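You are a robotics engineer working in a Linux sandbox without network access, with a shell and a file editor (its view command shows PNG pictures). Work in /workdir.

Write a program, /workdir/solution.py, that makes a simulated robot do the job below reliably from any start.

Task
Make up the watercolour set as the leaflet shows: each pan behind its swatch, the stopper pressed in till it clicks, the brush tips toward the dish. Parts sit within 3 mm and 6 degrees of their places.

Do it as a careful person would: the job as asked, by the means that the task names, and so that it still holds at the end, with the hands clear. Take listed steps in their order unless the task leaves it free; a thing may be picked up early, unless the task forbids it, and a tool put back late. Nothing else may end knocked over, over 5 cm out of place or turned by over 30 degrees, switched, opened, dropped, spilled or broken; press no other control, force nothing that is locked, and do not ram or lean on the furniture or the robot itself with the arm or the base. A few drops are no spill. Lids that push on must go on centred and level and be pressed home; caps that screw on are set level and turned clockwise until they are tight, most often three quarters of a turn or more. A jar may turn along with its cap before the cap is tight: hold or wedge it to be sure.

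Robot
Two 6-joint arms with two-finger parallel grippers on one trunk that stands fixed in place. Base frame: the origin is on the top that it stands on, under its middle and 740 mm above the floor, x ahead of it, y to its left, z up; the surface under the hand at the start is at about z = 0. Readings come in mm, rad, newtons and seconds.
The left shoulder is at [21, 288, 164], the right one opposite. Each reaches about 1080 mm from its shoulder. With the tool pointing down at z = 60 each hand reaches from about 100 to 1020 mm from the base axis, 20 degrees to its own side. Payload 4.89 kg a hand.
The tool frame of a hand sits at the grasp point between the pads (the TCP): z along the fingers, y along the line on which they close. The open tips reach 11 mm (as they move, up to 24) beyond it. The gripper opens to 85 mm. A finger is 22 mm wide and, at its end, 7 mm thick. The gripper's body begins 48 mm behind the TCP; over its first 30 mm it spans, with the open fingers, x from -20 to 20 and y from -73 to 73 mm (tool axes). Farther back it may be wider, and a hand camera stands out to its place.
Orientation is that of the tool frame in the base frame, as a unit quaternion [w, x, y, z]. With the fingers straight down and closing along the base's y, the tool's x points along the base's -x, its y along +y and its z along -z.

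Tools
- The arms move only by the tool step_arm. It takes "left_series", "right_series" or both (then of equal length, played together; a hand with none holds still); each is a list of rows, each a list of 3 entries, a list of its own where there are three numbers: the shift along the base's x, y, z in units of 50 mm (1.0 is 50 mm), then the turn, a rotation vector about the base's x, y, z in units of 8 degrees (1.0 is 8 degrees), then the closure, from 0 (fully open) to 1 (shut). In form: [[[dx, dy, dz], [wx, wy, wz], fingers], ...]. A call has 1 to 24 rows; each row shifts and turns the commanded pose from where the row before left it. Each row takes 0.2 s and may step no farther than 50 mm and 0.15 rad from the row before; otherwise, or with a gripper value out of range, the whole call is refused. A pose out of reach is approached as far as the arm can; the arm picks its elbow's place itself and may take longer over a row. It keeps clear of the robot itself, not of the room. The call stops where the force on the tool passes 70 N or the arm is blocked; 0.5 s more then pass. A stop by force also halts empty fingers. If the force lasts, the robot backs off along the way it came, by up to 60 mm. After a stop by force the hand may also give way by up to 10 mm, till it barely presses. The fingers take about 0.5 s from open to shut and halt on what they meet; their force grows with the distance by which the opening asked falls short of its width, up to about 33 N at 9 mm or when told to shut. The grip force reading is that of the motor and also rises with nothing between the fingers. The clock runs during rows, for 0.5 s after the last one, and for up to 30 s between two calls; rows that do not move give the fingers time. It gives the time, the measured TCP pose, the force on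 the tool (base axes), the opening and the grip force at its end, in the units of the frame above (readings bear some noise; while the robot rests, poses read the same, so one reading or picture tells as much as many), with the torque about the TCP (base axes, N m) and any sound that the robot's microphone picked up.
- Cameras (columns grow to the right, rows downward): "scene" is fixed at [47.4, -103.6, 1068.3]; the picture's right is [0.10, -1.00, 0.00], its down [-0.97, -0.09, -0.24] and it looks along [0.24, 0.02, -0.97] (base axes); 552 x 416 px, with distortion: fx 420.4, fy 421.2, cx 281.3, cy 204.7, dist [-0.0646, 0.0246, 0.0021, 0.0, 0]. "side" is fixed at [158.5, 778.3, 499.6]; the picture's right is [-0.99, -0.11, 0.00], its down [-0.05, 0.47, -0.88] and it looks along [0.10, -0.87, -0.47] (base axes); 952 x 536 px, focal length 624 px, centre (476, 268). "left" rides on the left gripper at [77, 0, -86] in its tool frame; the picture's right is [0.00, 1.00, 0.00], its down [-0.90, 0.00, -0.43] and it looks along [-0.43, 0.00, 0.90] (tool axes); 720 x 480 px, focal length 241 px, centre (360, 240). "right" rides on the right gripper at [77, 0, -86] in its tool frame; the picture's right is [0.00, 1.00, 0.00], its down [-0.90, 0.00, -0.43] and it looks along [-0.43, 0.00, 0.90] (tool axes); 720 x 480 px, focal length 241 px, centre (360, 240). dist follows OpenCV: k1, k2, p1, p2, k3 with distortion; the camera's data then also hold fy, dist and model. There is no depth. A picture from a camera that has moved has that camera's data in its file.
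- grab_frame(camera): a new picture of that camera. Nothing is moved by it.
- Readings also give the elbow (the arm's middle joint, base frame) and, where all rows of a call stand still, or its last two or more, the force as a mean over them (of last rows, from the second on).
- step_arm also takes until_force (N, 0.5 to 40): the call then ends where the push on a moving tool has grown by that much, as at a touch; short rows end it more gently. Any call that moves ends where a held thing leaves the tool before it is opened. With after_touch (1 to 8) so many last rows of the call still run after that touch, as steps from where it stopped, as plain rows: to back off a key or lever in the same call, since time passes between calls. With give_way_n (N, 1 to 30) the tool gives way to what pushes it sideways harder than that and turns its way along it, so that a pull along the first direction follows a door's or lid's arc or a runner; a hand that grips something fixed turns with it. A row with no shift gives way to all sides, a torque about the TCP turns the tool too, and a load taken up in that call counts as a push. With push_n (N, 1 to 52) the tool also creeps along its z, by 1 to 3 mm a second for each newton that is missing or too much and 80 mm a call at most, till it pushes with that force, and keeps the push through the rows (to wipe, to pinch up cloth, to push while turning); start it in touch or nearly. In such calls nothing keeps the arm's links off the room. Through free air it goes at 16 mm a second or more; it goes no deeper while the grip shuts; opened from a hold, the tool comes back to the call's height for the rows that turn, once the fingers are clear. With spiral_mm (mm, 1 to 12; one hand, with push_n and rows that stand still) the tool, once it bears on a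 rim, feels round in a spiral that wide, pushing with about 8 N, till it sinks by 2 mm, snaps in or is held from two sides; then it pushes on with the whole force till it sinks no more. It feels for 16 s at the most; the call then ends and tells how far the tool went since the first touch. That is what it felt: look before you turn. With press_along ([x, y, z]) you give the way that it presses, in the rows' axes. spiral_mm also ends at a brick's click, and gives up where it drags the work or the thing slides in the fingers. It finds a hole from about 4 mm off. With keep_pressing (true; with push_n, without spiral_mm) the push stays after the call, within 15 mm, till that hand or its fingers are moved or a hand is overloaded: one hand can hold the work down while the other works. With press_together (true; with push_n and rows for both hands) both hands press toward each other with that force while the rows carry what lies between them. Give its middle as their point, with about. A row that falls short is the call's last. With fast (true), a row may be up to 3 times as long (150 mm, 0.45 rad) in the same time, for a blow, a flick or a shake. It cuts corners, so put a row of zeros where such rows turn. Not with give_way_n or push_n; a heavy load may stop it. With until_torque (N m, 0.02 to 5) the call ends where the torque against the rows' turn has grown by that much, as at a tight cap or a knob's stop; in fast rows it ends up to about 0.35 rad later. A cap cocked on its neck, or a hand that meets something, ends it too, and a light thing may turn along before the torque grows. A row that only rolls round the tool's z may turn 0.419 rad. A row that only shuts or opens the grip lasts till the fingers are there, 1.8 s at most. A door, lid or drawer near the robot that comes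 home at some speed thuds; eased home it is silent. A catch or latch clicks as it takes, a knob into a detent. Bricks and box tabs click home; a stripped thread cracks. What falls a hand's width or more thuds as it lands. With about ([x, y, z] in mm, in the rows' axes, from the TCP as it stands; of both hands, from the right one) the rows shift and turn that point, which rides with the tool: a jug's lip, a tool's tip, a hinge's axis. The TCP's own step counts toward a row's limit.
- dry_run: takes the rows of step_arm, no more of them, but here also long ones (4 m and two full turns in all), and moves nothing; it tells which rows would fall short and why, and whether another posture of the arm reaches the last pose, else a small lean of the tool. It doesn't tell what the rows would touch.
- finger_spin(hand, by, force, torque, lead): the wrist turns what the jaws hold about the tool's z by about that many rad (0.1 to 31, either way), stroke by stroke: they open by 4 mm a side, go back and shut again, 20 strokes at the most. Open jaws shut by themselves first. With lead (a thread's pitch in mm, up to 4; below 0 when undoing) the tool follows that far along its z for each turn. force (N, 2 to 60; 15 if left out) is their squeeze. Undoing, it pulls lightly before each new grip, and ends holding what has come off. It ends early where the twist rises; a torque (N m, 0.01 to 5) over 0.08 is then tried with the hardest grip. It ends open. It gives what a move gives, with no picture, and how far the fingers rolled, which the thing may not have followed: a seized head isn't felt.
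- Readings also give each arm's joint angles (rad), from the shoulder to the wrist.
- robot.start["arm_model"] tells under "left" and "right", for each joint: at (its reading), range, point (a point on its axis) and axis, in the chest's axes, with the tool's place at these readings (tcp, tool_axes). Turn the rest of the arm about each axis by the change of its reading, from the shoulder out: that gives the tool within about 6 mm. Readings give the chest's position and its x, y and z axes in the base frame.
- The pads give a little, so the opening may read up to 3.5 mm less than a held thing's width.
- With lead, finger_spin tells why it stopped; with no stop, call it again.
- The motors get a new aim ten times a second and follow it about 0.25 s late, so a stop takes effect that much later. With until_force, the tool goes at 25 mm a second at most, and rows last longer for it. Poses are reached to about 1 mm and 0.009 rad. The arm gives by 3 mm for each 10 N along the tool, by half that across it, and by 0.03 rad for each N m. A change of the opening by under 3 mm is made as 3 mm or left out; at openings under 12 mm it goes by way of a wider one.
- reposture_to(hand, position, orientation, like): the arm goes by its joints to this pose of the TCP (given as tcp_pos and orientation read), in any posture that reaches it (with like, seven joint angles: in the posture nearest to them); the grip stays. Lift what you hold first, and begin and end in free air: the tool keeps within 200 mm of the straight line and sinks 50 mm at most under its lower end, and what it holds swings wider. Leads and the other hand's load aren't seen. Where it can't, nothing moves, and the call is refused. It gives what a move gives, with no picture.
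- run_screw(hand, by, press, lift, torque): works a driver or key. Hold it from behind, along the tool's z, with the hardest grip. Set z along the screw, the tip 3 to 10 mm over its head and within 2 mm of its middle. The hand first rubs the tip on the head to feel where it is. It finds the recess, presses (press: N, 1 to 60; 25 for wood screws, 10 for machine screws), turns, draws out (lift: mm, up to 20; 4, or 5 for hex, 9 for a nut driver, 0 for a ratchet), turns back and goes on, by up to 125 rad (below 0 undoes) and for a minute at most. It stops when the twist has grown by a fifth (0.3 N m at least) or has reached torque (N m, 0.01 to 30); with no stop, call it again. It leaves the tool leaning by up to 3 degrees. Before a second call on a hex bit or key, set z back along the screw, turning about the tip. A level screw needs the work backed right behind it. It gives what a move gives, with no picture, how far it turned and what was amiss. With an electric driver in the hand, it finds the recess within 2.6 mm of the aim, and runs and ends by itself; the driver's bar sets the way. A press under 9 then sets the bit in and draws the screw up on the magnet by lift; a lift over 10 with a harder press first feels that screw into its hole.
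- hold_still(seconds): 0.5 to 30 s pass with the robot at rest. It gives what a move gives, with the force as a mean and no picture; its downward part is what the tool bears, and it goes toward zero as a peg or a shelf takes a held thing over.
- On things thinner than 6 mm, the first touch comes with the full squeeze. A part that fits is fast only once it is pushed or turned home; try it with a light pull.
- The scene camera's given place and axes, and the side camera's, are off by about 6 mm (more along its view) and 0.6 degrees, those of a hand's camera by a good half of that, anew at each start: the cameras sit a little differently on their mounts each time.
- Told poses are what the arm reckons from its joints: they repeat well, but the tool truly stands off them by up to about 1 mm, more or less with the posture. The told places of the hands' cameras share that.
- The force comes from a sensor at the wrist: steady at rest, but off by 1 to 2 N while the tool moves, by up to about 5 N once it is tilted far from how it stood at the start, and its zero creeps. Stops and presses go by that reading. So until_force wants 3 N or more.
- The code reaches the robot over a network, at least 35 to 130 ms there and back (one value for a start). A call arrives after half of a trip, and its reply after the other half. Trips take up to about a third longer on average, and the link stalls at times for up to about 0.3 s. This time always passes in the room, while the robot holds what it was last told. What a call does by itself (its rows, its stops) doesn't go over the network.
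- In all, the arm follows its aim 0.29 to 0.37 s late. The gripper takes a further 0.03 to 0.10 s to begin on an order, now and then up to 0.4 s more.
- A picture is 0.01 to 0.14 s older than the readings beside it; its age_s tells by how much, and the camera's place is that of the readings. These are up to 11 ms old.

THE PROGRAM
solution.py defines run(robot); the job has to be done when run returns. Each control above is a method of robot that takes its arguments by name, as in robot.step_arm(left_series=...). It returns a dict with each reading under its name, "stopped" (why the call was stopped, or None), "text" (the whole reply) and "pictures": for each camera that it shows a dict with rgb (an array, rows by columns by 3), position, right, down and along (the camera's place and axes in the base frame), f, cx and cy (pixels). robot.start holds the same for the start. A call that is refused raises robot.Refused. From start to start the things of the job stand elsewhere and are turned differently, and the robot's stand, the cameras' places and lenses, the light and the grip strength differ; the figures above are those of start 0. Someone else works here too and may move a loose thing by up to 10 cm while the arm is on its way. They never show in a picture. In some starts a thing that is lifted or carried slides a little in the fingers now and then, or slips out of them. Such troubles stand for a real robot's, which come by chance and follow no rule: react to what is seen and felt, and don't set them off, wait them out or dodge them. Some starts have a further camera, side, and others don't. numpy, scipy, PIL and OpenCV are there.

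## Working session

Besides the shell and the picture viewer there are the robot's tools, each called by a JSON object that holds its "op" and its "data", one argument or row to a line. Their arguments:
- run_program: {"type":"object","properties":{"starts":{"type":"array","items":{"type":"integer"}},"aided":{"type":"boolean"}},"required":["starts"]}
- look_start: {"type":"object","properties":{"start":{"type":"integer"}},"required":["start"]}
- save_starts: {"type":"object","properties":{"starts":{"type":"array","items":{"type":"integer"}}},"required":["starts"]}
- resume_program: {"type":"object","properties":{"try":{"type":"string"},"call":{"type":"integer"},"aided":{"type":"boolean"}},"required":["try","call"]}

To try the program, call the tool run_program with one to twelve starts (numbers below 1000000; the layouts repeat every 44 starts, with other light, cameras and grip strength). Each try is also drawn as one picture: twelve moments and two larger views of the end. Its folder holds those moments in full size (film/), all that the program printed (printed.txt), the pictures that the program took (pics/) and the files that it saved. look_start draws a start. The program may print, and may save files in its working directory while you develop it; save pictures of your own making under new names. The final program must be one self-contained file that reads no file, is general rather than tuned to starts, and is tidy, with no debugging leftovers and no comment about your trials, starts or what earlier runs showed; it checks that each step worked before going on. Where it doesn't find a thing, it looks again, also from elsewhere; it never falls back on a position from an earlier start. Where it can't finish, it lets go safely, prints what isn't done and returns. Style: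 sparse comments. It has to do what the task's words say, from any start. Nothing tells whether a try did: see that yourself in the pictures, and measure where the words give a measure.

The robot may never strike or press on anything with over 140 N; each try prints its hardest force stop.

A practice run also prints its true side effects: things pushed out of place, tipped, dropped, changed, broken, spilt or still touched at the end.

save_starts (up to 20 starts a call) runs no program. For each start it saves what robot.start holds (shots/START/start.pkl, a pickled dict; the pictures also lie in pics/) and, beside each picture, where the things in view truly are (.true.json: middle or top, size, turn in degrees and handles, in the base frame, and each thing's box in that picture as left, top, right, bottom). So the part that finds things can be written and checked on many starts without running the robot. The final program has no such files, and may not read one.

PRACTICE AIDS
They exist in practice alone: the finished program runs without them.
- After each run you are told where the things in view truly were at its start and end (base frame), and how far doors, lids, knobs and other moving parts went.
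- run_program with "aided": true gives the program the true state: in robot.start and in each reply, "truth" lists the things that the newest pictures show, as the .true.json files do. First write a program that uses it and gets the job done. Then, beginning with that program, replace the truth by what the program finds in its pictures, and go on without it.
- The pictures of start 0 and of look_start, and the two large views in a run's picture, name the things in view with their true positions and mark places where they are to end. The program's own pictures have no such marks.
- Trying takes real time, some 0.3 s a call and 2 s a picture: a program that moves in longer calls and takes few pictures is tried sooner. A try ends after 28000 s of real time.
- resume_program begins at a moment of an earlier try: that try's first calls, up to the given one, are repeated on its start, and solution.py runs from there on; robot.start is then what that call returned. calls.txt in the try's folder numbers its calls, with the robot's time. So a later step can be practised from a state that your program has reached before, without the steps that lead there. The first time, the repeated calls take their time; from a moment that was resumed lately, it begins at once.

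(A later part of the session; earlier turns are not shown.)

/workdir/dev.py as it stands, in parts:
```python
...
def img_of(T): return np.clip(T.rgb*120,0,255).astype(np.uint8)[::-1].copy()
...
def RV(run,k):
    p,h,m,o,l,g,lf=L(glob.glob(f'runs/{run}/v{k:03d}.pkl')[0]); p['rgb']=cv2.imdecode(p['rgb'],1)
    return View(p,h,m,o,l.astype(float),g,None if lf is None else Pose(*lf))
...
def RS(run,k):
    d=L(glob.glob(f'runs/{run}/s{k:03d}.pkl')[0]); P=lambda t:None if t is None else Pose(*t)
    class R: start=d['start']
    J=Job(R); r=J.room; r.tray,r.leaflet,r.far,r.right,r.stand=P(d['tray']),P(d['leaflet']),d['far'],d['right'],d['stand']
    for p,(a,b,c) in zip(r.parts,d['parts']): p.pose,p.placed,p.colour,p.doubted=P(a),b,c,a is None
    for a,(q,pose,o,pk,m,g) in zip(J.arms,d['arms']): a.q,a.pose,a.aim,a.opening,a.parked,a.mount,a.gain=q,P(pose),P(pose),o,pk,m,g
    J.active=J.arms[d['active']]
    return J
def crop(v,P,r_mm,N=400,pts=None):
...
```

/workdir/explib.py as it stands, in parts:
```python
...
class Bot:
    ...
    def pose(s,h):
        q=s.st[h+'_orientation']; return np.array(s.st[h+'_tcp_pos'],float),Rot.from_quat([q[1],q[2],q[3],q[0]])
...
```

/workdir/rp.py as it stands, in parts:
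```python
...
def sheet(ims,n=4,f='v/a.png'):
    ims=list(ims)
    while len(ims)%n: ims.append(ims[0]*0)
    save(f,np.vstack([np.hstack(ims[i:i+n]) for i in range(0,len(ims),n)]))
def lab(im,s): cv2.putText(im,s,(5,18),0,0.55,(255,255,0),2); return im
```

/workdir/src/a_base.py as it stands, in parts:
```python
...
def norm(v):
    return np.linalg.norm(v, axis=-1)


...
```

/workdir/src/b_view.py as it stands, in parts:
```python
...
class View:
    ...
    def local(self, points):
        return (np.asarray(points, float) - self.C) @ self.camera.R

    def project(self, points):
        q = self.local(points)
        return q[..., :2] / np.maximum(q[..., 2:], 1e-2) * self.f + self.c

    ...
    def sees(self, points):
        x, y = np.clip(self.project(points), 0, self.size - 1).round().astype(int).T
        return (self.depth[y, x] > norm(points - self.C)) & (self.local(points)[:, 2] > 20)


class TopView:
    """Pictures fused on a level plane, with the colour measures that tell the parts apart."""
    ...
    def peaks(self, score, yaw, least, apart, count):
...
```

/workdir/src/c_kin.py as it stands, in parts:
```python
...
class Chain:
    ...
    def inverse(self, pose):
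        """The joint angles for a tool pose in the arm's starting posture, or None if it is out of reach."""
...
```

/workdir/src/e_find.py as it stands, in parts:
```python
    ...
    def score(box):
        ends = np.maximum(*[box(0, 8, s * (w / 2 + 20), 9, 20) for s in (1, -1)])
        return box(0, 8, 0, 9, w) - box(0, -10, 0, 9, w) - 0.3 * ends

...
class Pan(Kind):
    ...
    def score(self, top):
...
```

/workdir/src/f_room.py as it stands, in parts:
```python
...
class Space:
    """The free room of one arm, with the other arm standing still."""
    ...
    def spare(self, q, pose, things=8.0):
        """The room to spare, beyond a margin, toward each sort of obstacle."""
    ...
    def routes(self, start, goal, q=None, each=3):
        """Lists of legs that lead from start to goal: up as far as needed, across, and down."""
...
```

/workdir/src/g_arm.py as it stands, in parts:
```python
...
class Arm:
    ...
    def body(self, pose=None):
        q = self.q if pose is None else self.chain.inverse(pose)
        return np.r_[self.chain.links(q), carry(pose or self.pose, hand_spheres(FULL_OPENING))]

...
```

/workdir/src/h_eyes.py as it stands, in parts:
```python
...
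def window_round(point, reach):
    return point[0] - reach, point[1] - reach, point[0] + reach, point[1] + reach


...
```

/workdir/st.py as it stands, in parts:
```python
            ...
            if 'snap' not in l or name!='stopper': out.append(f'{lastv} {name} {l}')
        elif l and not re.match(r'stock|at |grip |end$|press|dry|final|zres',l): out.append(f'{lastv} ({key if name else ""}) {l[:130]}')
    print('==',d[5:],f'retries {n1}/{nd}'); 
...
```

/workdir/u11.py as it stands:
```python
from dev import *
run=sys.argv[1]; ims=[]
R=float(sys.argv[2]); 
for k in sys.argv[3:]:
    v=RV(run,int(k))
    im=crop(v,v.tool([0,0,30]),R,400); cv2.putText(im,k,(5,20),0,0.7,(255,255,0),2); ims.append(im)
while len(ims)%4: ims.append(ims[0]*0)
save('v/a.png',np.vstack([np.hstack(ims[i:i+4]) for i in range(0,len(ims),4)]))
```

{"op": "run_program", "data": {
  "starts": [1,3,6,8,10,12,16,18]
}}

```text
start 1: the program ran to its end; ended at 921 s after 710 calls; force stops 0; side effects: none; picture: runs/015_start1/film.png
truly, at the start (base frame, mm): yellow paint pan middle [130.0, 183.0, 8.0], turned -52.0 degrees; orange paint pan middle [128.0, 234.0, 8.0], turned -81.0 degrees; red paint pan middle [316.0, 284.0, 8.0], turned -91.0 degrees; pink paint pan middle [247.0, 380.0, 8.0], turned -85.0 degrees; purple paint pan middle [367.0, 184.0, 8.0], turned -5.0 degrees; blue paint pan middle [197.0, 387.0, 8.0], turned -101.0 degrees; teal paint pan middle [262.0, 280.0, 8.0], turned -63.0 degrees; green paint pan middle [308.0, 183.0, 8.0], turned -118.0 degrees; beige paint pan middle [177.0, 281.0, 8.0], turned -101.0 degrees; brown paint pan middle [256.0, 337.0, 8.0], turned -88.0 degrees; grey paint pan middle [210.0, 169.0, 8.0], turned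 -114.0 degrees; black paint pan middle [222.0, 231.0, 8.0], turned -131.0 degrees; mixing dish middle [91.0, -235.0, 9.0], turned -93.0 degrees; water pot middle [34.0, -155.0, 21.0], turned 70.0 degrees; brush rest middle [118.0, 65.0, 12.0], turned -164.0 degrees; small cane brush middle [343.0, -252.0, 24.0], turned -90.0 degrees
truly, at the end (base frame, mm): yellow paint pan middle [319.0, 108.0, 20.0], turned 90.0 degrees; orange paint pan middle [319.0, 81.0, 20.0], turned 90.0 degrees; red paint pan middle [319.0, 54.0, 20.0], turned -90.0 degrees; pink paint pan middle [336.0, 380.0, 8.0], turned -80.0 degrees; purple paint pan middle [319.0, 0.0, 20.0], turned -90.0 degrees; blue paint pan middle [319.0, -27.0, 20.0], turned -90.0 degrees; teal paint pan middle [267.0, 108.0, 20.0], turned 90.0 degrees; green paint pan middle [267.0, 81.0, 20.0], turned -90.0 degrees; beige paint pan middle [267.0, 54.0, 20.0], turned -90.0 degrees; brown paint pan middle [268.0, 27.0, 20.0], turned -90.0 degrees; grey paint pan middle [267.0, 0.0, 20.0], turned -90.0 degrees; black paint pan middle [267.0, -27.0, 20.0], turned 90.0 degrees; mixing dish middle [215.0, -87.0, 22.0], turned -124.0 degrees; water pot middle [304.0, -87.0, 33.0], turned 70.0 degrees; brush rest middle [203.0, 88.0, 24.0], turned -90.0 degrees; small cane brush middle [218.0, 35.0, 36.0], turned -90.0 degrees
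                                                                                                                                                                                                                                                                                                                                                                                                                                                                                                                                                                                                                                                                                                                                                                                                                                                                                                                                                                                                                                                                                                                                                                                                                                                                                                                                                                                                                                                                                                                                                                                                                                                                                                                                                                                                                                                                                                                                                                                                                                                                                                                                                                                                                                                                                                                                                                                                                                                                                                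                                                                                               
end

start 3: the program ran to its end; ended at 645 s after 521 calls; force stops 0; side effects: none; picture: runs/015_start3/film.png
truly, at the start (base frame, mm): yellow paint pan middle [486.0, 102.0, 8.0], turned -130.0 degrees; orange paint pan middle [292.0, 230.0, 8.0], turned -77.0 degrees; red paint pan middle [359.0, 184.0, 8.0], turned -129.0 degrees; pink paint pan middle [242.0, 229.0, 8.0], turned -98.0 degrees; purple paint pan middle [461.0, 170.0, 8.0], turned -113.0 degrees; blue paint pan middle [274.0, 341.0, 8.0], turned -105.0 degrees; teal paint pan middle [359.0, 300.0, 8.0], turned 22.0 degrees; green paint pan middle [415.0, 268.0, 8.0], turned -73.0 degrees; beige paint pan middle [172.0, 181.0, 8.0], turned -72.0 degrees; brown paint pan middle [471.0, 309.0, 8.0], turned -68.0 degrees; grey paint pan middle [232.0, 87.0, 8.0], turned -92.0 degrees; black paint pan middle [283.0, 155.0, 8.0], turned -88.0 degrees; mixing dish middle [217.0, -323.0, 9.0], turned -107.0 degrees; water pot middle [219.0, -217.0, 21.0], turned 131.0 degrees; brush rest middle [350.0, -367.0, 12.0], turned 90.0 degrees; small cane brush middle [443.0, -252.0, 24.0], turned -90.0 degrees
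truly, at the end (base frame, mm): yellow paint pan middle [419.0, 108.0, 20.0], turned -90.0 degrees; orange paint pan middle [419.0, 81.0, 20.0], turned 89.0 degrees; red paint pan middle [419.0, 54.0, 20.0], turned -90.0 degrees; pink paint pan middle [419.0, 27.0, 20.0], turned -89.0 degrees; purple paint pan middle [420.0, 0.0, 20.0], turned 90.0 degrees; blue paint pan middle [419.0, -27.0, 20.0], turned 90.0 degrees; teal paint pan middle [367.0, 108.0, 20.0], turned 90.0 degrees; green paint pan middle [368.0, 81.0, 20.0], turned 90.0 degrees; beige paint pan middle [367.0, 54.0, 20.0], turned 90.0 degrees; brown paint pan middle [367.0, 27.0, 20.0], turned -91.0 degrees; grey paint pan middle [367.0, 0.0, 20.0], turned -90.0 degrees; black paint pan middle [367.0, -27.0, 20.0], turned -90.0 degrees; mixing dish middle [315.0, -88.0, 21.0], turned -78.0 degrees; water pot middle [404.0, -87.0, 33.0], turned 39.0 degrees; brush rest middle [302.0, 27.0, 24.0], turned -90.0 degrees; small cane brush middle [318.0, 35.0, 36.0], turned -90.0 degrees
                                                                                                                                                                                                                                                                                                                                                                                                                                                                                                                                                                                                                                                                                                                                                                                                                                                                                                                                                                                                                                                                                                                                                                                                                                                                                                                                                                                 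                                                                                                                                                                                                                                                                                                                                                                                                                                                                                                                                                                                                                                                                                                                                                                                                                                                                                                                                                                                                                                                                                                                                                                                                              
end

start 6: the program ran to its end; ended at 702 s after 628 calls; force stops 0; side effects: none; picture: runs/015_start6/film.png
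truly, at the start (base frame, mm): yellow paint pan middle [352.0, 222.0, 8.0], turned -95.0 degrees; orange paint pan middle [286.0, 286.0, 8.0], turned -142.0 degrees; red paint pan middle [476.0, 326.0, 8.0], turned -99.0 degrees; pink paint pan middle [330.0, 434.0, 8.0], turned -58.0 degrees; purple paint pan middle [464.0, 229.0, 8.0], turned 108.0 degrees; blue paint pan middle [176.0, 395.0, 8.0], turned -73.0 degrees; teal paint pan middle [409.0, 333.0, 8.0], turned -83.0 degrees; green paint pan middle [351.0, 331.0, 8.0], turned -109.0 degrees; beige paint pan middle [189.0, 343.0, 8.0], turned -60.0 degrees; brown paint pan middle [443.0, 395.0, 8.0], turned -64.0 degrees; grey paint pan middle [218.0, 169.0, 8.0], turned -66.0 degrees; black paint pan middle [303.0, 213.0, 8.0], turned -99.0 degrees; mixing dish middle [348.0, -146.0, 9.0], turned -59.0 degrees; water pot middle [196.0, 49.0, 21.0], turned 75.0 degrees; brush rest middle [112.0, -236.0, 12.0], turned 111.0 degrees; small cane brush middle [443.0, -202.0, 24.0], turned -90.0 degrees
truly, at the end (base frame, mm): yellow paint pan middle [419.0, 157.0, 20.0], turned -90.0 degrees; orange paint pan middle [419.0, 130.0, 20.0], turned -90.0 degrees; red paint pan middle [419.0, 103.0, 20.0], turned -90.0 degrees; pink paint pan middle [419.0, 76.0, 20.0], turned -90.0 degrees; purple paint pan middle [419.0, 49.0, 20.0], turned 90.0 degrees; blue paint pan middle [419.0, 23.0, 20.0], turned 90.0 degrees; teal paint pan middle [367.0, 157.0, 20.0], turned -90.0 degrees; green paint pan middle [367.0, 130.0, 20.0], turned -90.0 degrees; beige paint pan middle [367.0, 104.0, 20.0], turned -90.0 degrees; brown paint pan middle [367.0, 77.0, 20.0], turned -90.0 degrees; grey paint pan middle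 [367.0, 50.0, 20.0], turned -90.0 degrees; black paint pan middle [367.0, 23.0, 20.0], turned -91.0 degrees; mixing dish middle [315.0, -38.0, 22.0], turned 150.0 degrees; water pot middle [403.0, -38.0, 33.0], turned 73.0 degrees; brush rest middle [302.0, 137.0, 24.0], turned 90.0 degrees; small cane brush middle [317.0, 84.0, 36.0], turned -90.0 degrees
                                                                                                                                                                                                                                                                                                                                                                                                                                                                                                                                                                                                                                                                                                                                                                                                                                                                                                                                                                                                                                                                                                                                                                                                                                                                                                                                                                                                                                                                                                                                                                                                                                                                                                                                                                                                                                                                                                                                                                                                                                                                                                                        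                                                                                                                                                                                                                                                                                                                                                                                                                                                                       
end

start 8: the program ran to its end; ended at 704 s after 555 calls; force stops 0; side effects: none; picture: runs/015_start8/film.png
truly, at the start (base frame, mm): yellow paint pan middle [169.0, 144.0, 8.0], turned -112.0 degrees; orange paint pan middle [110.0, 210.0, 8.0], turned -115.0 degrees; red paint pan middle [440.0, 234.0, 8.0], turned 116.0 degrees; pink paint pan middle [287.0, 401.0, 8.0], turned 96.0 degrees; purple paint pan middle [304.0, 240.0, 8.0], turned -101.0 degrees; blue paint pan middle [161.0, 344.0, 8.0], turned -156.0 degrees; teal paint pan middle [240.0, 284.0, 8.0], turned -106.0 degrees; green paint pan middle [353.0, 268.0, 8.0], turned -87.0 degrees; beige paint pan middle [124.0, 269.0, 8.0], turned -103.0 degrees; brown paint pan middle [402.0, 400.0, 8.0], turned -82.0 degrees; grey paint pan middle [111.0, 157.0, 8.0], turned -125.0 degrees; black paint pan middle [417.0, 299.0, 8.0], turned -125.0 degrees; mixing dish middle [240.0, -290.0, 9.0], turned -59.0 degrees; water pot middle [306.0, -368.0, 21.0], turned 95.0 degrees; brush rest middle [92.0, -27.0, 12.0], turned -63.0 degrees; small cane brush middle [393.0, -202.0, 24.0], turned -90.0 degrees
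truly, at the end (base frame, mm): yellow paint pan middle [369.0, 158.0, 20.0], turned -90.0 degrees; orange paint pan middle [368.0, 131.0, 20.0], turned 90.0 degrees; red paint pan middle [369.0, 104.0, 20.0], turned -90.0 degrees; pink paint pan middle [369.0, 77.0, 20.0], turned 90.0 degrees; purple paint pan middle [369.0, 50.0, 20.0], turned 90.0 degrees; blue paint pan middle [369.0, 23.0, 20.0], turned -90.0 degrees; teal paint pan middle [317.0, 158.0, 20.0], turned -89.0 degrees; green paint pan middle [317.0, 131.0, 20.0], turned 91.0 degrees; beige paint pan middle [316.0, 104.0, 20.0], turned -90.0 degrees; brown paint pan middle [317.0, 77.0, 20.0], turned -89.0 degrees; grey paint pan middle [317.0, 50.0, 20.0], turned -89.0 degrees; black paint pan middle [317.0, 23.0, 20.0], turned 90.0 degrees; mixing dish middle [265.0, -39.0, 21.0], turned -117.0 degrees; water pot middle [353.0, -39.0, 33.0], turned 94.0 degrees; brush rest middle [252.0, 137.0, 24.0], turned 90.0 degrees; small cane brush middle [267.0, 84.0, 36.0], turned -90.0 degrees
                                                                                                                                                                                                                                                                                                                                                                                                                                                                                                                                                                                                                                                                                                                                                                                                                                                                                                                                                                                                                                                                                                                                                                                                                                                                                                                                                                           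                                                                                                                                                                                                                                                                                                                                                                                                                                                                                                                                                                                                                                                                                                                                                                                                                                                                                                                                                                                                                                                                                                                                                                                                                    
end

start 10: the program ran to its end; ended at 666 s after 547 calls; force stops 0; side effects: none; picture: runs/015_start10/film.png
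truly, at the start (base frame, mm): yellow paint pan middle [329.0, 175.0, 8.0], turned -122.0 degrees; orange paint pan middle [221.0, 229.0, 8.0], turned 68.0 degrees; red paint pan middle [519.0, 215.0, 8.0], turned -79.0 degrees; pink paint pan middle [354.0, 356.0, 8.0], turned -61.0 degrees; purple paint pan middle [491.0, 62.0, 8.0], turned -116.0 degrees; blue paint pan middle [215.0, 328.0, 8.0], turned -95.0 degrees; teal paint pan middle [394.0, 161.0, 8.0], turned -65.0 degrees; green paint pan middle [489.0, 168.0, 8.0], turned -61.0 degrees; beige paint pan middle [193.0, 275.0, 8.0], turned -63.0 degrees; brown paint pan middle [506.0, 301.0, 8.0], turned -120.0 degrees; grey paint pan middle [279.0, 161.0, 8.0], turned 163.0 degrees; black paint pan middle [311.0, 258.0, 8.0], turned -108.0 degrees; mixing dish middle [148.0, -291.0, 9.0], turned -95.0 degrees; water pot middle [177.0, 4.0, 21.0], turned -37.0 degrees; brush rest middle [211.0, -226.0, 12.0], turned 162.0 degrees; small cane brush middle [443.0, -252.0, 24.0], turned -90.0 degrees
truly, at the end (base frame, mm): yellow paint pan middle [418.0, 108.0, 20.0], turned -90.0 degrees; orange paint pan middle [418.0, 81.0, 20.0], turned 90.0 degrees; red paint pan middle [418.0, 54.0, 20.0], turned 90.0 degrees; pink paint pan middle [418.0, 27.0, 20.0], turned -90.0 degrees; purple paint pan middle [418.0, 0.0, 20.0], turned 90.0 degrees; blue paint pan middle [418.0, -27.0, 20.0], turned 90.0 degrees; teal paint pan middle [366.0, 108.0, 20.0], turned 90.0 degrees; green paint pan middle [366.0, 81.0, 20.0], turned 90.0 degrees; beige paint pan middle [366.0, 54.0, 20.0], turned -89.0 degrees; brown paint pan middle [366.0, 27.0, 20.0], turned -90.0 degrees; grey paint pan middle [366.0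, 0.0, 20.0], turned 91.0 degrees; black paint pan middle [366.0, -27.0, 20.0], turned 90.0 degrees; mixing dish middle [315.0, -88.0, 21.0], turned -96.0 degrees; water pot middle [403.0, -87.0, 33.0], turned -40.0 degrees; brush rest middle [301.0, 88.0, 24.0], turned -90.0 degrees; small cane brush middle [317.0, 34.0, 36.0], turned -90.0 degrees
                                                                                                                                                                                                                                                                                                                                                                                                                                                                                                                                                                                                                                                                                                                                                                                                                                                                                                                                                                                                                                                                                                                                                                                                                                                                                                                                                                                                                                                                                                                                                                                                                                                                                                                                                                                                                                                                                                                                                                                                                                                                                                                                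                                                                                                                                                                                                                                                                                                                                                                                                                                                               
end

start 12: the program ran to its end; ended at 582 s after 497 calls; force stops 0; side effects: none; picture: runs/015_start12/film.png
truly, at the start (base frame, mm): yellow paint pan middle [229.0, 186.0, 8.0], turned -87.0 degrees; orange paint pan middle [262.0, 230.0, 8.0], turned -45.0 degrees; red paint pan middle [538.0, 208.0, 8.0], turned -101.0 degrees; pink paint pan middle [379.0, 344.0, 8.0], turned -74.0 degrees; purple paint pan middle [467.0, 184.0, 8.0], turned -114.0 degrees; blue paint pan middle [232.0, 325.0, 8.0], turned -111.0 degrees; teal paint pan middle [377.0, 270.0, 8.0], turned -91.0 degrees; green paint pan middle [426.0, 281.0, 8.0], turned 97.0 degrees; beige paint pan middle [399.0, 186.0, 8.0], turned -98.0 degrees; brown paint pan middle [505.0, 344.0, 8.0], turned -170.0 degrees; grey paint pan middle [162.0, 83.0, 8.0], turned -80.0 degrees; black paint pan middle [317.0, 193.0, 8.0], turned -131.0 degrees; mixing dish middle [145.0, -209.0, 9.0], turned -97.0 degrees; water pot middle [190.0, -386.0, 21.0], turned 157.0 degrees; brush rest middle [302.0, -205.0, 12.0], turned -5.0 degrees; small cane brush middle [443.0, -252.0, 24.0], turned -90.0 degrees
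truly, at the end (base frame, mm): yellow paint pan middle [419.0, 108.0, 20.0], turned 90.0 degrees; orange paint pan middle [419.0, 82.0, 20.0], turned 90.0 degrees; red paint pan middle [419.0, 54.0, 20.0], turned -90.0 degrees; pink paint pan middle [419.0, 27.0, 20.0], turned -90.0 degrees; purple paint pan middle [419.0, 0.0, 20.0], turned 89.0 degrees; blue paint pan middle [419.0, -26.0, 20.0], turned 90.0 degrees; teal paint pan middle [367.0, 108.0, 20.0], turned -90.0 degrees; green paint pan middle [367.0, 81.0, 20.0], turned -90.0 degrees; beige paint pan middle [367.0, 54.0, 20.0], turned 90.0 degrees; brown paint pan middle [367.0, 27.0, 20.0], turned 90.0 degrees; grey paint pan middle [367.0, 1.0, 20.0], turned -89.0 degrees; black paint pan middle [367.0, -26.0, 20.0], turned 90.0 degrees; mixing dish middle [315.0, -88.0, 21.0], turned -125.0 degrees; water pot middle [403.0, -87.0, 33.0], turned -147.0 degrees; brush rest middle [302.0, 88.0, 24.0], turned 90.0 degrees; small cane brush middle [318.0, 35.0, 36.0], turned -90.0 degrees
                                                                                                                                                                                                                                                                                                                                                                                                                                                                                                                                                                                                                                                                                                                                                                                                                                                                                                                                                                                                                                                                                                                                                                                                                                                                                                                                                                                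                                                                                                                                                                                                                                                                                                                                                                                                                                                                                                                                                                                                                                                                                                                                                                                                                                                                                                                                                                                                                                                                                                                                                                                                               
end

start 16: the program ran to its end; ended at 623 s after 496 calls; force stops 0; side effects: none; picture: runs/015_start16/film.png
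truly, at the start (base frame, mm): yellow paint pan middle [483.0, 4.0, 8.0], turned -111.0 degrees; orange paint pan middle [237.0, 141.0, 8.0], turned -86.0 degrees; red paint pan middle [500.0, 96.0, 8.0], turned -111.0 degrees; pink paint pan middle [366.0, 263.0, 8.0], turned -68.0 degrees; purple paint pan middle [352.0, 85.0, 8.0], turned 25.0 degrees; blue paint pan middle [213.0, 193.0, 8.0], turned -128.0 degrees; teal paint pan middle [338.0, 196.0, 8.0], turned -73.0 degrees; green paint pan middle [440.0, 87.0, 8.0], turned -96.0 degrees; beige paint pan middle [278.0, 201.0, 8.0], turned -88.0 degrees; brown paint pan middle [456.0, 225.0, 8.0], turned -119.0 degrees; grey paint pan middle [148.0, -13.0, 8.0], turned -174.0 degrees; black paint pan middle [295.0, 137.0, 8.0], turned -99.0 degrees; mixing dish middle [239.0, -373.0, 9.0], turned -1.0 degrees; water pot middle [198.0, -94.0, 21.0], turned -4.0 degrees; brush rest middle [324.0, -308.0, 12.0], turned -67.0 degrees; small cane brush middle [443.0, -352.0, 24.0], turned -90.0 degrees
truly, at the end (base frame, mm): yellow paint pan middle [419.0, 8.0, 20.0], turned -90.0 degrees; orange paint pan middle [419.0, -19.0, 20.0], turned -90.0 degrees; red paint pan middle [419.0, -46.0, 20.0], turned -90.0 degrees; pink paint pan middle [419.0, -73.0, 20.0], turned -90.0 degrees; purple paint pan middle [419.0, -100.0, 20.0], turned -90.0 degrees; blue paint pan middle [419.0, -127.0, 20.0], turned 90.0 degrees; teal paint pan middle [367.0, 8.0, 20.0], turned 90.0 degrees; green paint pan middle [367.0, -19.0, 20.0], turned 90.0 degrees; beige paint pan middle [367.0, -46.0, 20.0], turned 90.0 degrees; brown paint pan middle [367.0, -73.0, 20.0], turned -90.0 degrees; grey paint pan middle [367.0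, -100.0, 20.0], turned -90.0 degrees; black paint pan middle [367.0, -127.0, 20.0], turned -90.0 degrees; mixing dish middle [315.0, -188.0, 21.0], turned -30.0 degrees; water pot middle [403.0, -187.0, 33.0], turned -5.0 degrees; brush rest middle [302.0, -12.0, 24.0], turned 90.0 degrees; small cane brush middle [317.0, -64.0, 36.0], turned -90.0 degrees
                                                                                                                                                                                                                                                                                                                                                                                                                                                                                                                                                                                                                                                                                                                                                                                                                                                                                                                                                                                                                                                                                                                                                                                                                                                                                                                                                                                                                                                                                                                                                                                                                                                                                                                                                                                                                                                                                                                                                                                                                                                                                                                        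                                                                                                                                                                                                                                                                                                                                                                                                                                                                       
end

start 18: the program ran to its end; ended at 798 s after 606 calls; force stops 0; side effects: none; picture: runs/015_start18/film.png
truly, at the start (base frame, mm): yellow paint pan middle [348.0, 233.0, 8.0], turned -113.0 degrees; orange paint pan middle [154.0, 200.0, 8.0], turned -163.0 degrees; red paint pan middle [515.0, 300.0, 8.0], turned -88.0 degrees; pink paint pan middle [360.0, 425.0, 8.0], turned -75.0 degrees; purple paint pan middle [424.0, 230.0, 8.0], turned -67.0 degrees; blue paint pan middle [171.0, 307.0, 8.0], turned -64.0 degrees; teal paint pan middle [355.0, 360.0, 8.0], turned 142.0 degrees; green paint pan middle [485.0, 221.0, 8.0], turned -81.0 degrees; beige paint pan middle [264.0, 315.0, 8.0], turned -70.0 degrees; brown paint pan middle [419.0, 412.0, 8.0], turned -78.0 degrees; grey paint pan middle [211.0, 228.0, 8.0], turned -95.0 degrees; black paint pan middle [255.0, 268.0, 8.0], turned -96.0 degrees; mixing dish middle [262.0, -266.0, 9.0], turned -103.0 degrees; water pot middle [196.0, -11.0, 21.0], turned 148.0 degrees; brush rest middle [262.0, -118.0, 12.0], turned -77.0 degrees; small cane brush middle [443.0, -202.0, 24.0], turned -90.0 degrees
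truly, at the end (base frame, mm): yellow paint pan middle [419.0, 158.0, 20.0], turned -90.0 degrees; orange paint pan middle [419.0, 131.0, 20.0], turned -90.0 degrees; red paint pan middle [419.0, 103.0, 20.0], turned 90.0 degrees; pink paint pan middle [419.0, 77.0, 20.0], turned -89.0 degrees; purple paint pan middle [419.0, 50.0, 20.0], turned -90.0 degrees; blue paint pan middle [419.0, 22.0, 20.0], turned 91.0 degrees; teal paint pan middle [367.0, 158.0, 20.0], turned -89.0 degrees; green paint pan middle [367.0, 130.0, 20.0], turned 90.0 degrees; beige paint pan middle [367.0, 104.0, 20.0], turned -89.0 degrees; brown paint pan middle [367.0, 77.0, 20.0], turned -90.0 degrees; grey paint pan middle [367.0, 50.0, 20.0], turned -90.0 degrees; black paint pan middle [367.0, 22.0, 20.0], turned -90.0 degrees; mixing dish middle [316.0, -39.0, 21.0], turned -166.0 degrees; water pot middle [404.0, -38.0, 33.0], turned 148.0 degrees; brush rest middle [302.0, 76.0, 24.0], turned 90.0 degrees; small cane brush middle [317.0, 84.0, 36.0], turned -90.0 degrees
                                                                                                                                                                                                                                                                                                                                                                                                                                                                                                                                                                                                                                                                                                                                                                                                                                                                                                                                                                                                                                                                                                                                                                                                                                                                                                                                                                         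                                                                                                                                                                                                                                                                                                                                                                                                                                                                                                                                                                                                                                                                                                                                                                                                                                                                                                                                                                                                                                                                                                                                                                                                                      
end
```

```bash
cd /workdir && sed -i "s/elif l and not re.match(r'stock|at |grip |end\$|press|dry|final|zres',l)/elif l and not re.match(r'stock|at |grip |end\$|press|dry|final|zres|The set',l)/" st.py && N=24 python st.py 015 | cut -c1-170
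```

```text
== 015_start1 retries 0/18
    v24 pink pan pre 0.0 [0. 0.]
    v24 (right,0,0p0) pink pan: the pink pan is not where it was
    v26 (right,0,0p0) pink pan: there is no free way for the right hand
    v28 (right,0,0p0) pink pan: there is no free way for the right hand
    v30 (right,0,0p0) pink pan: there is no free way for the right hand
    v32 (right,0,0p0) pink pan: there is no free way for the right hand
    v34 (right,0,0p0) pink pan: there is no free way for the right hand
    v36 (right,0,0p0) pink pan: there is no free way for the right hand
    v36 (right,0,0p0) purple pan: there is no free way for the right hand
    v104 (right,180,0p0) pink pan: there is no free way for the right hand
    v106 (right,180,0p0) pink pan: there is no free way for the right hand
    v108 (right,180,0p0) pink pan: there is no free way for the right hand
    v110 (right,180,0p0) pink pan: there is no free way for the right hand
    v112 (right,180,0p0) pink pan: there is no free way for the right hand
    v114 (right,180,0p0) pink pan: there is no free way for the right hand
    v116 (right,180,0p0) pink pan: there is no free way for the right hand
    v119 (right,180,0p0) pink pan: there is no free way for the right hand
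    v121 (right,180,0p0) pink pan: there is no free way for the right hand
    v123 (right,180,0p0) pink pan: there is no free way for the right hand
    v125 (right,180,0p0) pink pan: there is no free way for the right hand
    v127 (right,180,0p0) pink pan: there is no free way for the right hand
    v129 (right,180,0p0) pink pan: there is no free way for the right hand
    v131 (right,180,0p0) pink pan: there is no free way for the right hand
    v132 (right,180,0p0) Not done: pink pan.
== 015_start3 retries 4/19
    v93 front brush seated 0.56 [-1.  -0.4 -0. ] -0.57
    v93 (right,180,0p0) The set is made up.
== 015_start6 retries 4/19
    v30 purple pan hand 1.0 slid [-0.1  0.  -1.5] [-0.  0. -0.]
    v32 (left,180,-48p0) met [ 0.06 -3.63  3.34]
    v32 (left,180,-48p0) blue pan: the fingers met something at the blue pan
    v39 blue pan hand 1.0 slid [ 0.  -0.  -2.3] [-0. -0.  0.]
    v40 blue pan hand 1.0 slid [ 0.  -0.  -2.3] [-0. -0.  0.]
    v53 beige pan hand 0.96 slid [ 0.7 -0.1  1.5] [-0. -6. -0.]
    v54 beige pan hand 1.0 slid [ 0.5 -0.2  1.5] [-0. -5. -0.]
    v55 beige pan hand 0.98 slid [ 0.5 -0.2  1.6] [-0. -5. -0.]
    v56 beige pan hand 1.0 slid [ 0.5 -0.2  1.5] [-0. -5. -0.]
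    v56 beige pan down 3
    v57 beige pan hand 1.0 slid [ 0.5 -0.2  1.5] [-0. -5. -0.]
    v57 beige pan down 4
    v81 stopper hand 0.76 slid [-0.  -0.  -1.7] [-0.  0. -0.]
    v100 (right,180,0p0) The set is made up.
== 015_start8 retries 2/19
    v46 (right,0,0p1) beige pan: the fingers missed the beige pan
    v58 brown pan down 3
    v82 left rest hand 0.88 slid [ 0.1 -0.  -1.9] [-0. -1. -0.]
    v96 (left,0,0p0) The set is made up.
== 015_start10 retries 1/20
    v45 green pan down 3
    v55 (left,180,12p0) met [-0.64  0.25  0.21]
    v55 (left,180,12p0) grey pan: the fingers met something at the grey pan
    v95 front brush seated 0.38 [-0.3 -0.5 -0. ] 0.56
    v96 front brush seated 0.5 [-0.6  0.3 -0. ] 0.52
    v96 (right,180,0p0) The yellow pan is not seen in its place
    v103 (right,0,0p0) The set is made up.
== 015_start12 retries 2/19
    v34 blue pan hand 1.0 slid [ 0.2  0.  -2.8] [ 0. -1. -0.]
    v35 blue pan hand 1.0 slid [ 0.2  0.  -2.9] [ 0. -1. -0.]
    v83 back brush held 0.58
    v87 front brush held 0.57
    v91 (right,180,0p0) The set is made up.
== 015_start16 retries 2/19
    v91 (right,0,0p0) The set is made up.
== 015_start18 retries 2/19
    v50 (left,180,0p0) pink pan: the pink pan was not found
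    v59 teal pan pre 0.0 [0. 0.]
    v59 (left,180,0p0) teal pan: the teal pan is not where it was
    v64 teal pan hand 1.0 slid [-0.1 -0.1 -1.6] [0. 1. 1.]
    v106 right rest hand 1.0 slid [-0.1  0.  -3.4] [ 0. -0. -0.]
    v107 right rest hand 1.0 slid [-0.1  0.  -3.4] [ 0. -0. -0.]
    v124 (left,0,0p0) The set is made up.
```

```bash
cd /workdir && grep -A12 "plan pink pan" runs/015_start1/printed.txt | cut -c1-200 | head -16; echo; grep -n "stock" runs/015_start18/printed.txt | cut -c1-130 | sed -n '1,60p' | grep -i "pink\|teal\|brown\|\[v" | head -24
```

```text
[s3] plan pink pan ('right', 0, 0) 0 44.0 59.2 True
[v24] pre pink pan 0.0 0 [0. 0. 0.]
pink pan: the pink pan is not where it was
[v25] [v26] stock pink pan [336.08 379.51  -0.  ] 99.77 0.0 1.0 0.2
stock blue pan [196.9  386.17  -0.  ] 78.62 0.0 1.0 -0.05
stock teal pan [262.17 279.19  -0.  ] 117.47 0.0 1.0 0.35
stock beige pan [177.22 279.85  -1.2 ] 79.5 1.7 0.92 0.16
stock brown pan [256.4  335.63  -0.  ] 91.86 0.0 1.0 0.23
stock black pan [222.32 230.51  -0.  ] 48.99 0.0 1.0 0.19
[s4] pink pan: there is no free way for the right hand
[v27] [v28] stock pink pan [336.16 379.45  -0.  ] 99.79 0.0 1.0 0.04
stock blue pan [196.62 386.07  -0.  ] 80.33 0.0 1.0 0.1
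stock teal pan [262.48 279.    -0.  ] 117.6 0.0 1.0 0.27

1:[v0] [v1] [v2] [v3] [v4] [v5] [v6] [v7] [v8] [v9] [v10] [v11] stock yellow pan [348.46 232.35   0.  ] 66.78 0.0 1.0 0.23
6:stock teal pan [354.84 359.26   0.  ] 141.73 0.0 0.91 0.22
9:stock brown pan [419.78 411.08   0.  ] 102.26 0.0 0.91 0.15
46:[v24] [v25] [v26] [v27] [v28] [v29] [v30] [v31] [v32] [v33] [v34] [v35] stock purple pan [424.24 229.28   0.  ] 112.98 0.0 0.98
48:stock teal pan [354.97 359.4    0.  ] 141.8 0.0 0.99 0.08
51:stock brown pan [419.9  411.22   0.  ] 101.5 0.0 0.96 0.01
61:[v36] stock pot [196.75 -11.61   0.  ] -2.59 0.0 0.89 -0.04
62:[v37] stock pot [196.76 -11.59   0.  ] 1.09 0.0 0.92 -0.06
63:[v38] stock blue pan [171.71 306.6    0.  ] 116.11 0.0 1.0 0.13
64:[v39] [v40] stock dish [ 263.16 -265.97    0.  ] 1.45 0.0 0.96 -0.08
65:[v41] stock right rest [ 263.04 -118.4     0.  ] 102.76 0.0 0.81 -0.0
67:[v42] stock grey pan [212.01 227.69   0.  ] 84.88 0.0 1.0 -0.06
69:[v43] stock blue pan [171.47 306.83   0.  ] 116.09 0.0 1.0 0.16
73:[v44] stock blue pan [171.53 306.48   0.  ] 116.19 0.0 1.0 0.11
75:[v45] [v46] stock back brush [ 443.8  -202.55   18.  ] -89.99 0.0 0.92 -0.06
77:[v47] stock front brush [ 491.26 -197.39   31.33] -90.0 1.83 0.53 0.15
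78:[v48] [v49] stock purple pan [424.38 228.98  -0.  ] 112.86 0.0 1.0 0.03
80:[v50] stock brown pan [419.9  410.69   0.  ] 102.0 0.0 1.0 -0.02
103:[v60] [v61] stock pink pan [360.41 423.71  -0.  ] 104.71 0.0 1.0 0.12
104:stock teal pan [275.37 384.26   0.  ] 135.54 0.0 1.0 0.2
106:stock brown pan [419.62 410.39  -0.  ] 101.75 0.0 1.0 -0.02
219:[v109] [v110] stock back brush [ 444.04 -202.58   18.  ] -90.0 0.0 0.95 -0.08
```

```bash
cd /workdir && cat > u12.py <<'E'
from rp import *
V=[RV('015_start18',k) for k in range(24,36)]
P=np.array([360.4,423.7,15]); ims=[]
for k,v in enumerate(V):
    if v.local(P)[2]>20 and (0<v.project(P)).all() and (v.project(P)<v.size).all():
        print(k,v.sees(P[None]),v.C,norm(v.C-P)); ims.append(lab(crop(v,P,50,300),str(k)))
top=TopView(V,window_round(P,60),15,1.0); ims.append(cv2.resize(img_of(top),(300,300)))
print(top.peaks(*PAN.score(top),0.0,14,3))
sheet(ims,5)
J=RS('015_start1',4)
for a in J.arms: print(a.hand,a.q,a.pose.p,a.parked,a.opening)
print(J.active.hand,J.room.right,J.room.far,J.room.leaflet.p)
a=J.arms[1]
for k,pk in enumerate(a.parks):
    S=Space(J.room,a,J.arms[0].body(),85); q=a.chain.inverse(pk); print(k,S.spare(q,pk),S.spare(a.q,a.pose),len(list(S.routes(a.pose,pk,a.q))))
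a=J.arms[0]
for k,pk in enumerate(a.parks):
    S=Space(J.room,a,J.arms[1].body(),85); q=a.chain.inverse(pk); print(k,S.spare(q,pk),S.spare(a.q,a.pose),len(list(S.routes(a.pose,pk,a.q))))
E
python u12.py; grep -m3 -A3 "s4\]" runs/015_start1/printed.txt | cut -c1-200
```

```text
0 [False] [293.56 297.02 305.71] 324.0772264901819
1 [ True] [295.46 287.21 297.71] 320.5836165855387
2 [ True] [294.96  57.92 296.81] 466.36368996650026
3 [ True] [252.18  17.33 295.72] 505.61662474189285
[(0.30000001192092896, np.float64(419.4), np.float64(409.7), 1.5707963705062866), (0.13095618784427643, np.float64(390.4), np.float64(415.7), 1.5707963705062866), (0.10403184592723846, np.float64(362.4), np.float64(369.7), 2.6179938316345215)]
left [-0.03 -0.27  1.59  1.32  1.57 -0.02] [429.7 296.8 430. ] 0 37.2
right [ 1.06  0.81  1.02  1.84  1.36 -1.55] [282.  358.6 116.3] None 85.1
right -576.0 640.0 [405.98  71.86   0.04]
0 [ 86.   158.67 198.16 186.59 397.18 299.08 382.82] [ 86.   188.25  96.07 122.86  44.2  471.09  82.15] 0
1 [ 68.52 453.41 582.06  24.91 208.68 405.99 566.08] [ 86.   188.25  96.07 122.86  44.2  471.09  82.15] 3
2 [-185.93  222.81  563.85  283.56  431.89  304.64  411.77] [ 86.   188.25  96.07 122.86  44.2  471.09  82.15] 0
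0 [772.58 158.66 177.68 186.63  44.7  299.09 402.65] [772.62 159.36 177.94 186.63  44.21 298.45 402.51] 6
1 [561.48 453.47 584.06  48.75 119.39 405.99 579.32] [772.62 159.36 177.94 186.63  44.21 298.45 402.51] 6
2 [769.69 222.81 453.22 283.5   -9.76 304.65 411.77] [772.62 159.36 177.94 186.63  44.21 298.45 402.51] 0
[s4] pink pan: there is no free way for the right hand
[v27] [v28] stock pink pan [336.16 379.45  -0.  ] 99.79 0.0 1.0 0.04
stock blue pan [196.62 386.07  -0.  ] 80.33 0.0 1.0 0.1
stock teal pan [262.48 279.    -0.  ] 117.6 0.0 1.0 0.27
```

View /workdir/v/a.png

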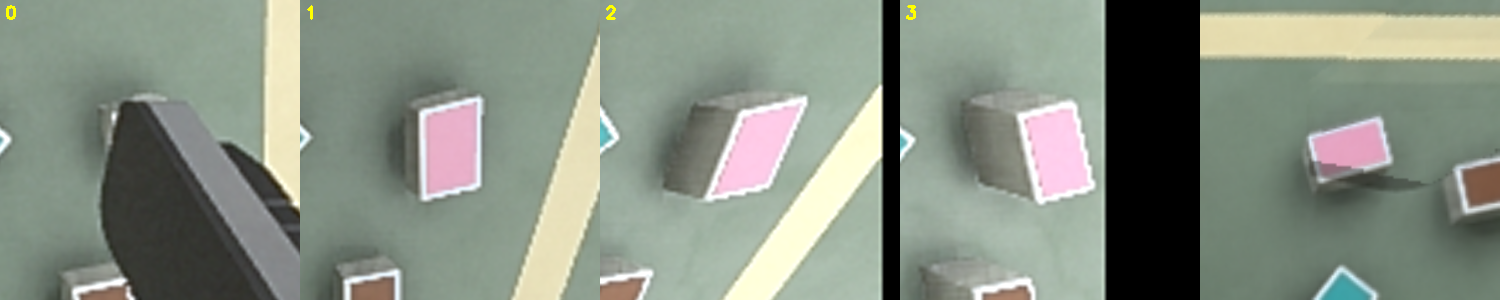

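```bash
cd /workdir && grep -A32 "plan blue pan" runs/015_start6/printed.txt | grep -v "dry \|stock" | cut -c1-200 | head -16; grep -A22 "plan beige pan" runs/015_start6/printed.txt | grep -v "dry \|stock" | cut -c1-200 | head -20; grep -A18 "plan brown pan" runs/015_start8/printed.txt | grep -v "dry \|stock\|tray" | cut -c1-200 | head -12;  grep -A18 "plan green pan" runs/015_start10/printed.txt | grep -v "dry \|stock\|tray" | cut -c1-200 | head -12; python u11.py 015_start6 40 51 52 53 57
```

```text
plan blue pan ('left', 180, -48) 0 44.0 179.9 True
[v32] pre blue pan 1.0 50 [-0.39 -0.02  0.  ]
met [ 0.06 -3.63  3.34]
blue pan: the fingers met something at the blue pan
--
plan blue pan ('left', -90, -48) 0 33.0 215.3 False
[v35] pre blue pan 1.0 50 [-0.23  0.67  0.  ]
grip 20.0 [1.6 0.5 0. ] at [ 0.11 -0.34 -0.06]
[v36] held 1.0 [-11.33   0.05  34.  ] bias [ 0.02 -0.14 -0.94] [-1.09 -0.   -0.08]
[s8] plan blue pan ('right', 0, 0) 0 44.0 223.6 True
[v37] pre blue pan 1.0 50 [-1.48 -0.35  0.  ]
grip 30.8 [-0.6  0.1 -0.2] at [-0.37  0.24 -0.25]
[v38] held 1.0 [-0.19  0.38 29.77] bias [-0.16  0.   -0.28] [-0.    1.3  -0.03]
[v39]   tray 0.99 358 [0.23 0.1  0.4 ] -0.01
  hand 1.0 slid [ 0.02 -0.   -2.26] [-0.   -0.04  0.03] rel [ 0.42 -0.61 13.25] [0.12 0.5  0.12]
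  down 0 aim [0. 0.] end [-0.11  0.43  4.75] [ 0.  -1.1  0.7] [ 0.1  -0.04  0.01]
plan beige pan ('left', 0, 22) 0 44.0 361.4 True
[v51] pre beige pan 1.0 50 [-0.57  1.18  0.  ]
grip 31.2 [0.5 0.1 0.3] at [-0.28  0.46  0.48]
[v52] held 1.0 [ 5.37  0.1  33.41] bias [-0.04  0.   -0.06] [-0.    0.32  0.02]
[v53]   tray 0.97 270 [0.13 0.06 0.26] 0.03
  hand 0.96 slid [ 0.67 -0.13  1.51] [-0.01 -5.56 -0.09] rel [ 1.06  0.61 18.06] [ 0.01 -6.   -0.15]
  down 0 aim [0. 0.] end [ 0.44 -0.28  5.7 ] [ 1.6 -0.1  0.2] [-0.    0.04  0.04]
[v54]   tray 0.99 253 [0.   0.03 0.36] 0.0
  hand 1.0 slid [ 0.47 -0.16  1.48] [-0.01 -5.13 -0.08] rel [ 0.22 -0.45  5.45] [-0.18  0.26 -0.11]
  down 1 aim [0.   0.25] end [ 0.56 -0.1   4.78] [ 0.3 -0.3 -0.5] [0.03 0.03 0.01]
[v55]   tray 0.98 254 [-0.1  -0.39  0.06] -0.06
  hand 0.98 slid [ 0.5  -0.15  1.56] [-0.01 -5.36 -0.02] rel [0.83 0.13 4.95] [ 0.14 -0.06  0.52]
  down 2 aim [-0.25  0.25] end [-0.36 -0.05  6.24] [ 1.  -0.7  0.2] [0.06 0.11 0.04]
[v56]   tray 0.98 248 [0.17 0.36 0.3 ] -0.01
  hand 1.0 slid [ 0.47 -0.16  1.47] [-0.01 -5.06 -0.04] rel [-0.66  0.2   6.14] [0.12 0.23 0.02]
  down 3 aim [-0.25  0.  ] end [-0.48 -0.47  6.26] [ 0.7 -0.4  0.8] [0.03 0.05 0.03]
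[v57]   tray 0.98 253 [ 0.03 -0.1   0.31] 0.01
  hand 1.0 slid [ 0.47 -0.16  1.47] [-0.01 -5.07 -0.03] rel [-0.74 -0.01  6.13] [0.13 0.21 0.01]
  down 4 aim [0.25 0.5 ] end [ 0.03 -0.48  1.65] [ 0.5 -0.7  1.3] [0.07 0.07 0.04]
[v58]   tray 1.0 321 [-0.03 -0.54  0.27] 0.01
[s10] plan brown pan ('left', 0, 0) 0 44.0 341.9 True
[v53] pre brown pan 1.0 50 [0.26 0.17 0.  ]
grip 31.3 [-0.6  0.2  0.5] at [-0.32 -0.16 -0.18]
[v54] held 1.0 [-1.01  0.18 30.1 ] bias [-0.11 -0.02 -0.2 ] [-0.03  0.88 -0.02]
  hand 1.0 slid [0.03 0.01 0.05] [ 0.01 -0.25  0.05] rel [-0.85  1.27 17.18] [0.25 0.17 0.13]
  down 0 aim [0. 0.] end [-0.1  -0.47  4.07] [ 2.3  -0.7   0.29] [ 0.08  0.14 -0.01]
  hand 1.0 slid [0.03 0.01 0.04] [ 0.01 -0.25  0.08] rel [ 0.03 -0.25  4.09] [0.22 0.05 0.12]
  down 1 aim [-0.25  0.25] end [ 0.21 -0.41  4.68] [ 2.  -1.2  0.7] [ 0.09  0.02 -0.01]
  hand 1.0 slid [0.03 0.01 0.04] [ 0.01 -0.25  0.07] rel [-0.09 -0.02  4.56] [0.21 0.07 0.12]
  down 2 aim [-0.25  0.5 ] end [-0.2  -0.73  4.86] [ 1.3 -1.   1.1] [ 0.11  0.04 -0.  ]
  hand 1.0 slid [0.03 0.01 0.01] [ 0.   -0.27  0.13] rel [-0.31 -0.37  4.84] [-0.26  0.01 -0.2 ]
  down 3 aim [0.25 0.5 ] end [-0.08  0.06  0.14] [ 0.31 -0.4   1.7 ] [0.03 0.05 0.01]
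[s7] plan green pan ('left', 180, 0) 0 44.0 254.5 True
[v40] pre green pan 1.0 50 [-0.38 -0.99  0.  ]
grip 30.7 [-0.6  1.   2.9] at [-0.18  0.12  0.71]
[v41] held 0.98 [-0.24 -0.18 30.61] bias [ 0.2  -0.01 -0.39] [-0.03 -1.6   0.12]
  hand 1.0 slid [ 0.05  0.03 -0.12] [-0.   -0.38  0.01] rel [ 0.68  0.79 16.24] [ 0.25 -0.54 -0.06]
  down 0 aim [0. 0.] end [-0.38  0.8   4.93] [-0.4  0.2  0.2] [-0.1  -0.07 -0.01]
  hand 1.0 slid [ 0.03  0.03 -0.11] [-0.   -0.24 -0.04] rel [-0.38  0.64  4.88] [ 0.14  0.04 -0.1 ]
  down 1 aim [0. 0.] end [0.25 0.27 4.58] [-0.5 -0.2 -0. ] [ 0.01 -0.06 -0.02]
  hand 1.0 slid [ 0.04  0.03 -0.11] [-0.   -0.26 -0.02] rel [0.08 0.08 4.55] [-0.35 -0.05 -0.08]
  down 2 aim [ 0.25 -0.25] end [-0.1  -0.18  4.35] [-1.3  0.8 -0.8] [-0.03 -0.08  0.02]
  hand 1.0 slid [ 0.04  0.03 -0.11] [-0.   -0.26 -0.02] rel [ 0.12 -0.1   4.44] [ 0.18  0.09 -0.08]
  down 3 aim [-0.25 -0.5 ] end [0.22 0.42 0.04] [-0.8  0.5  1.1] [-0.04 -0.14 -0.  ]
```

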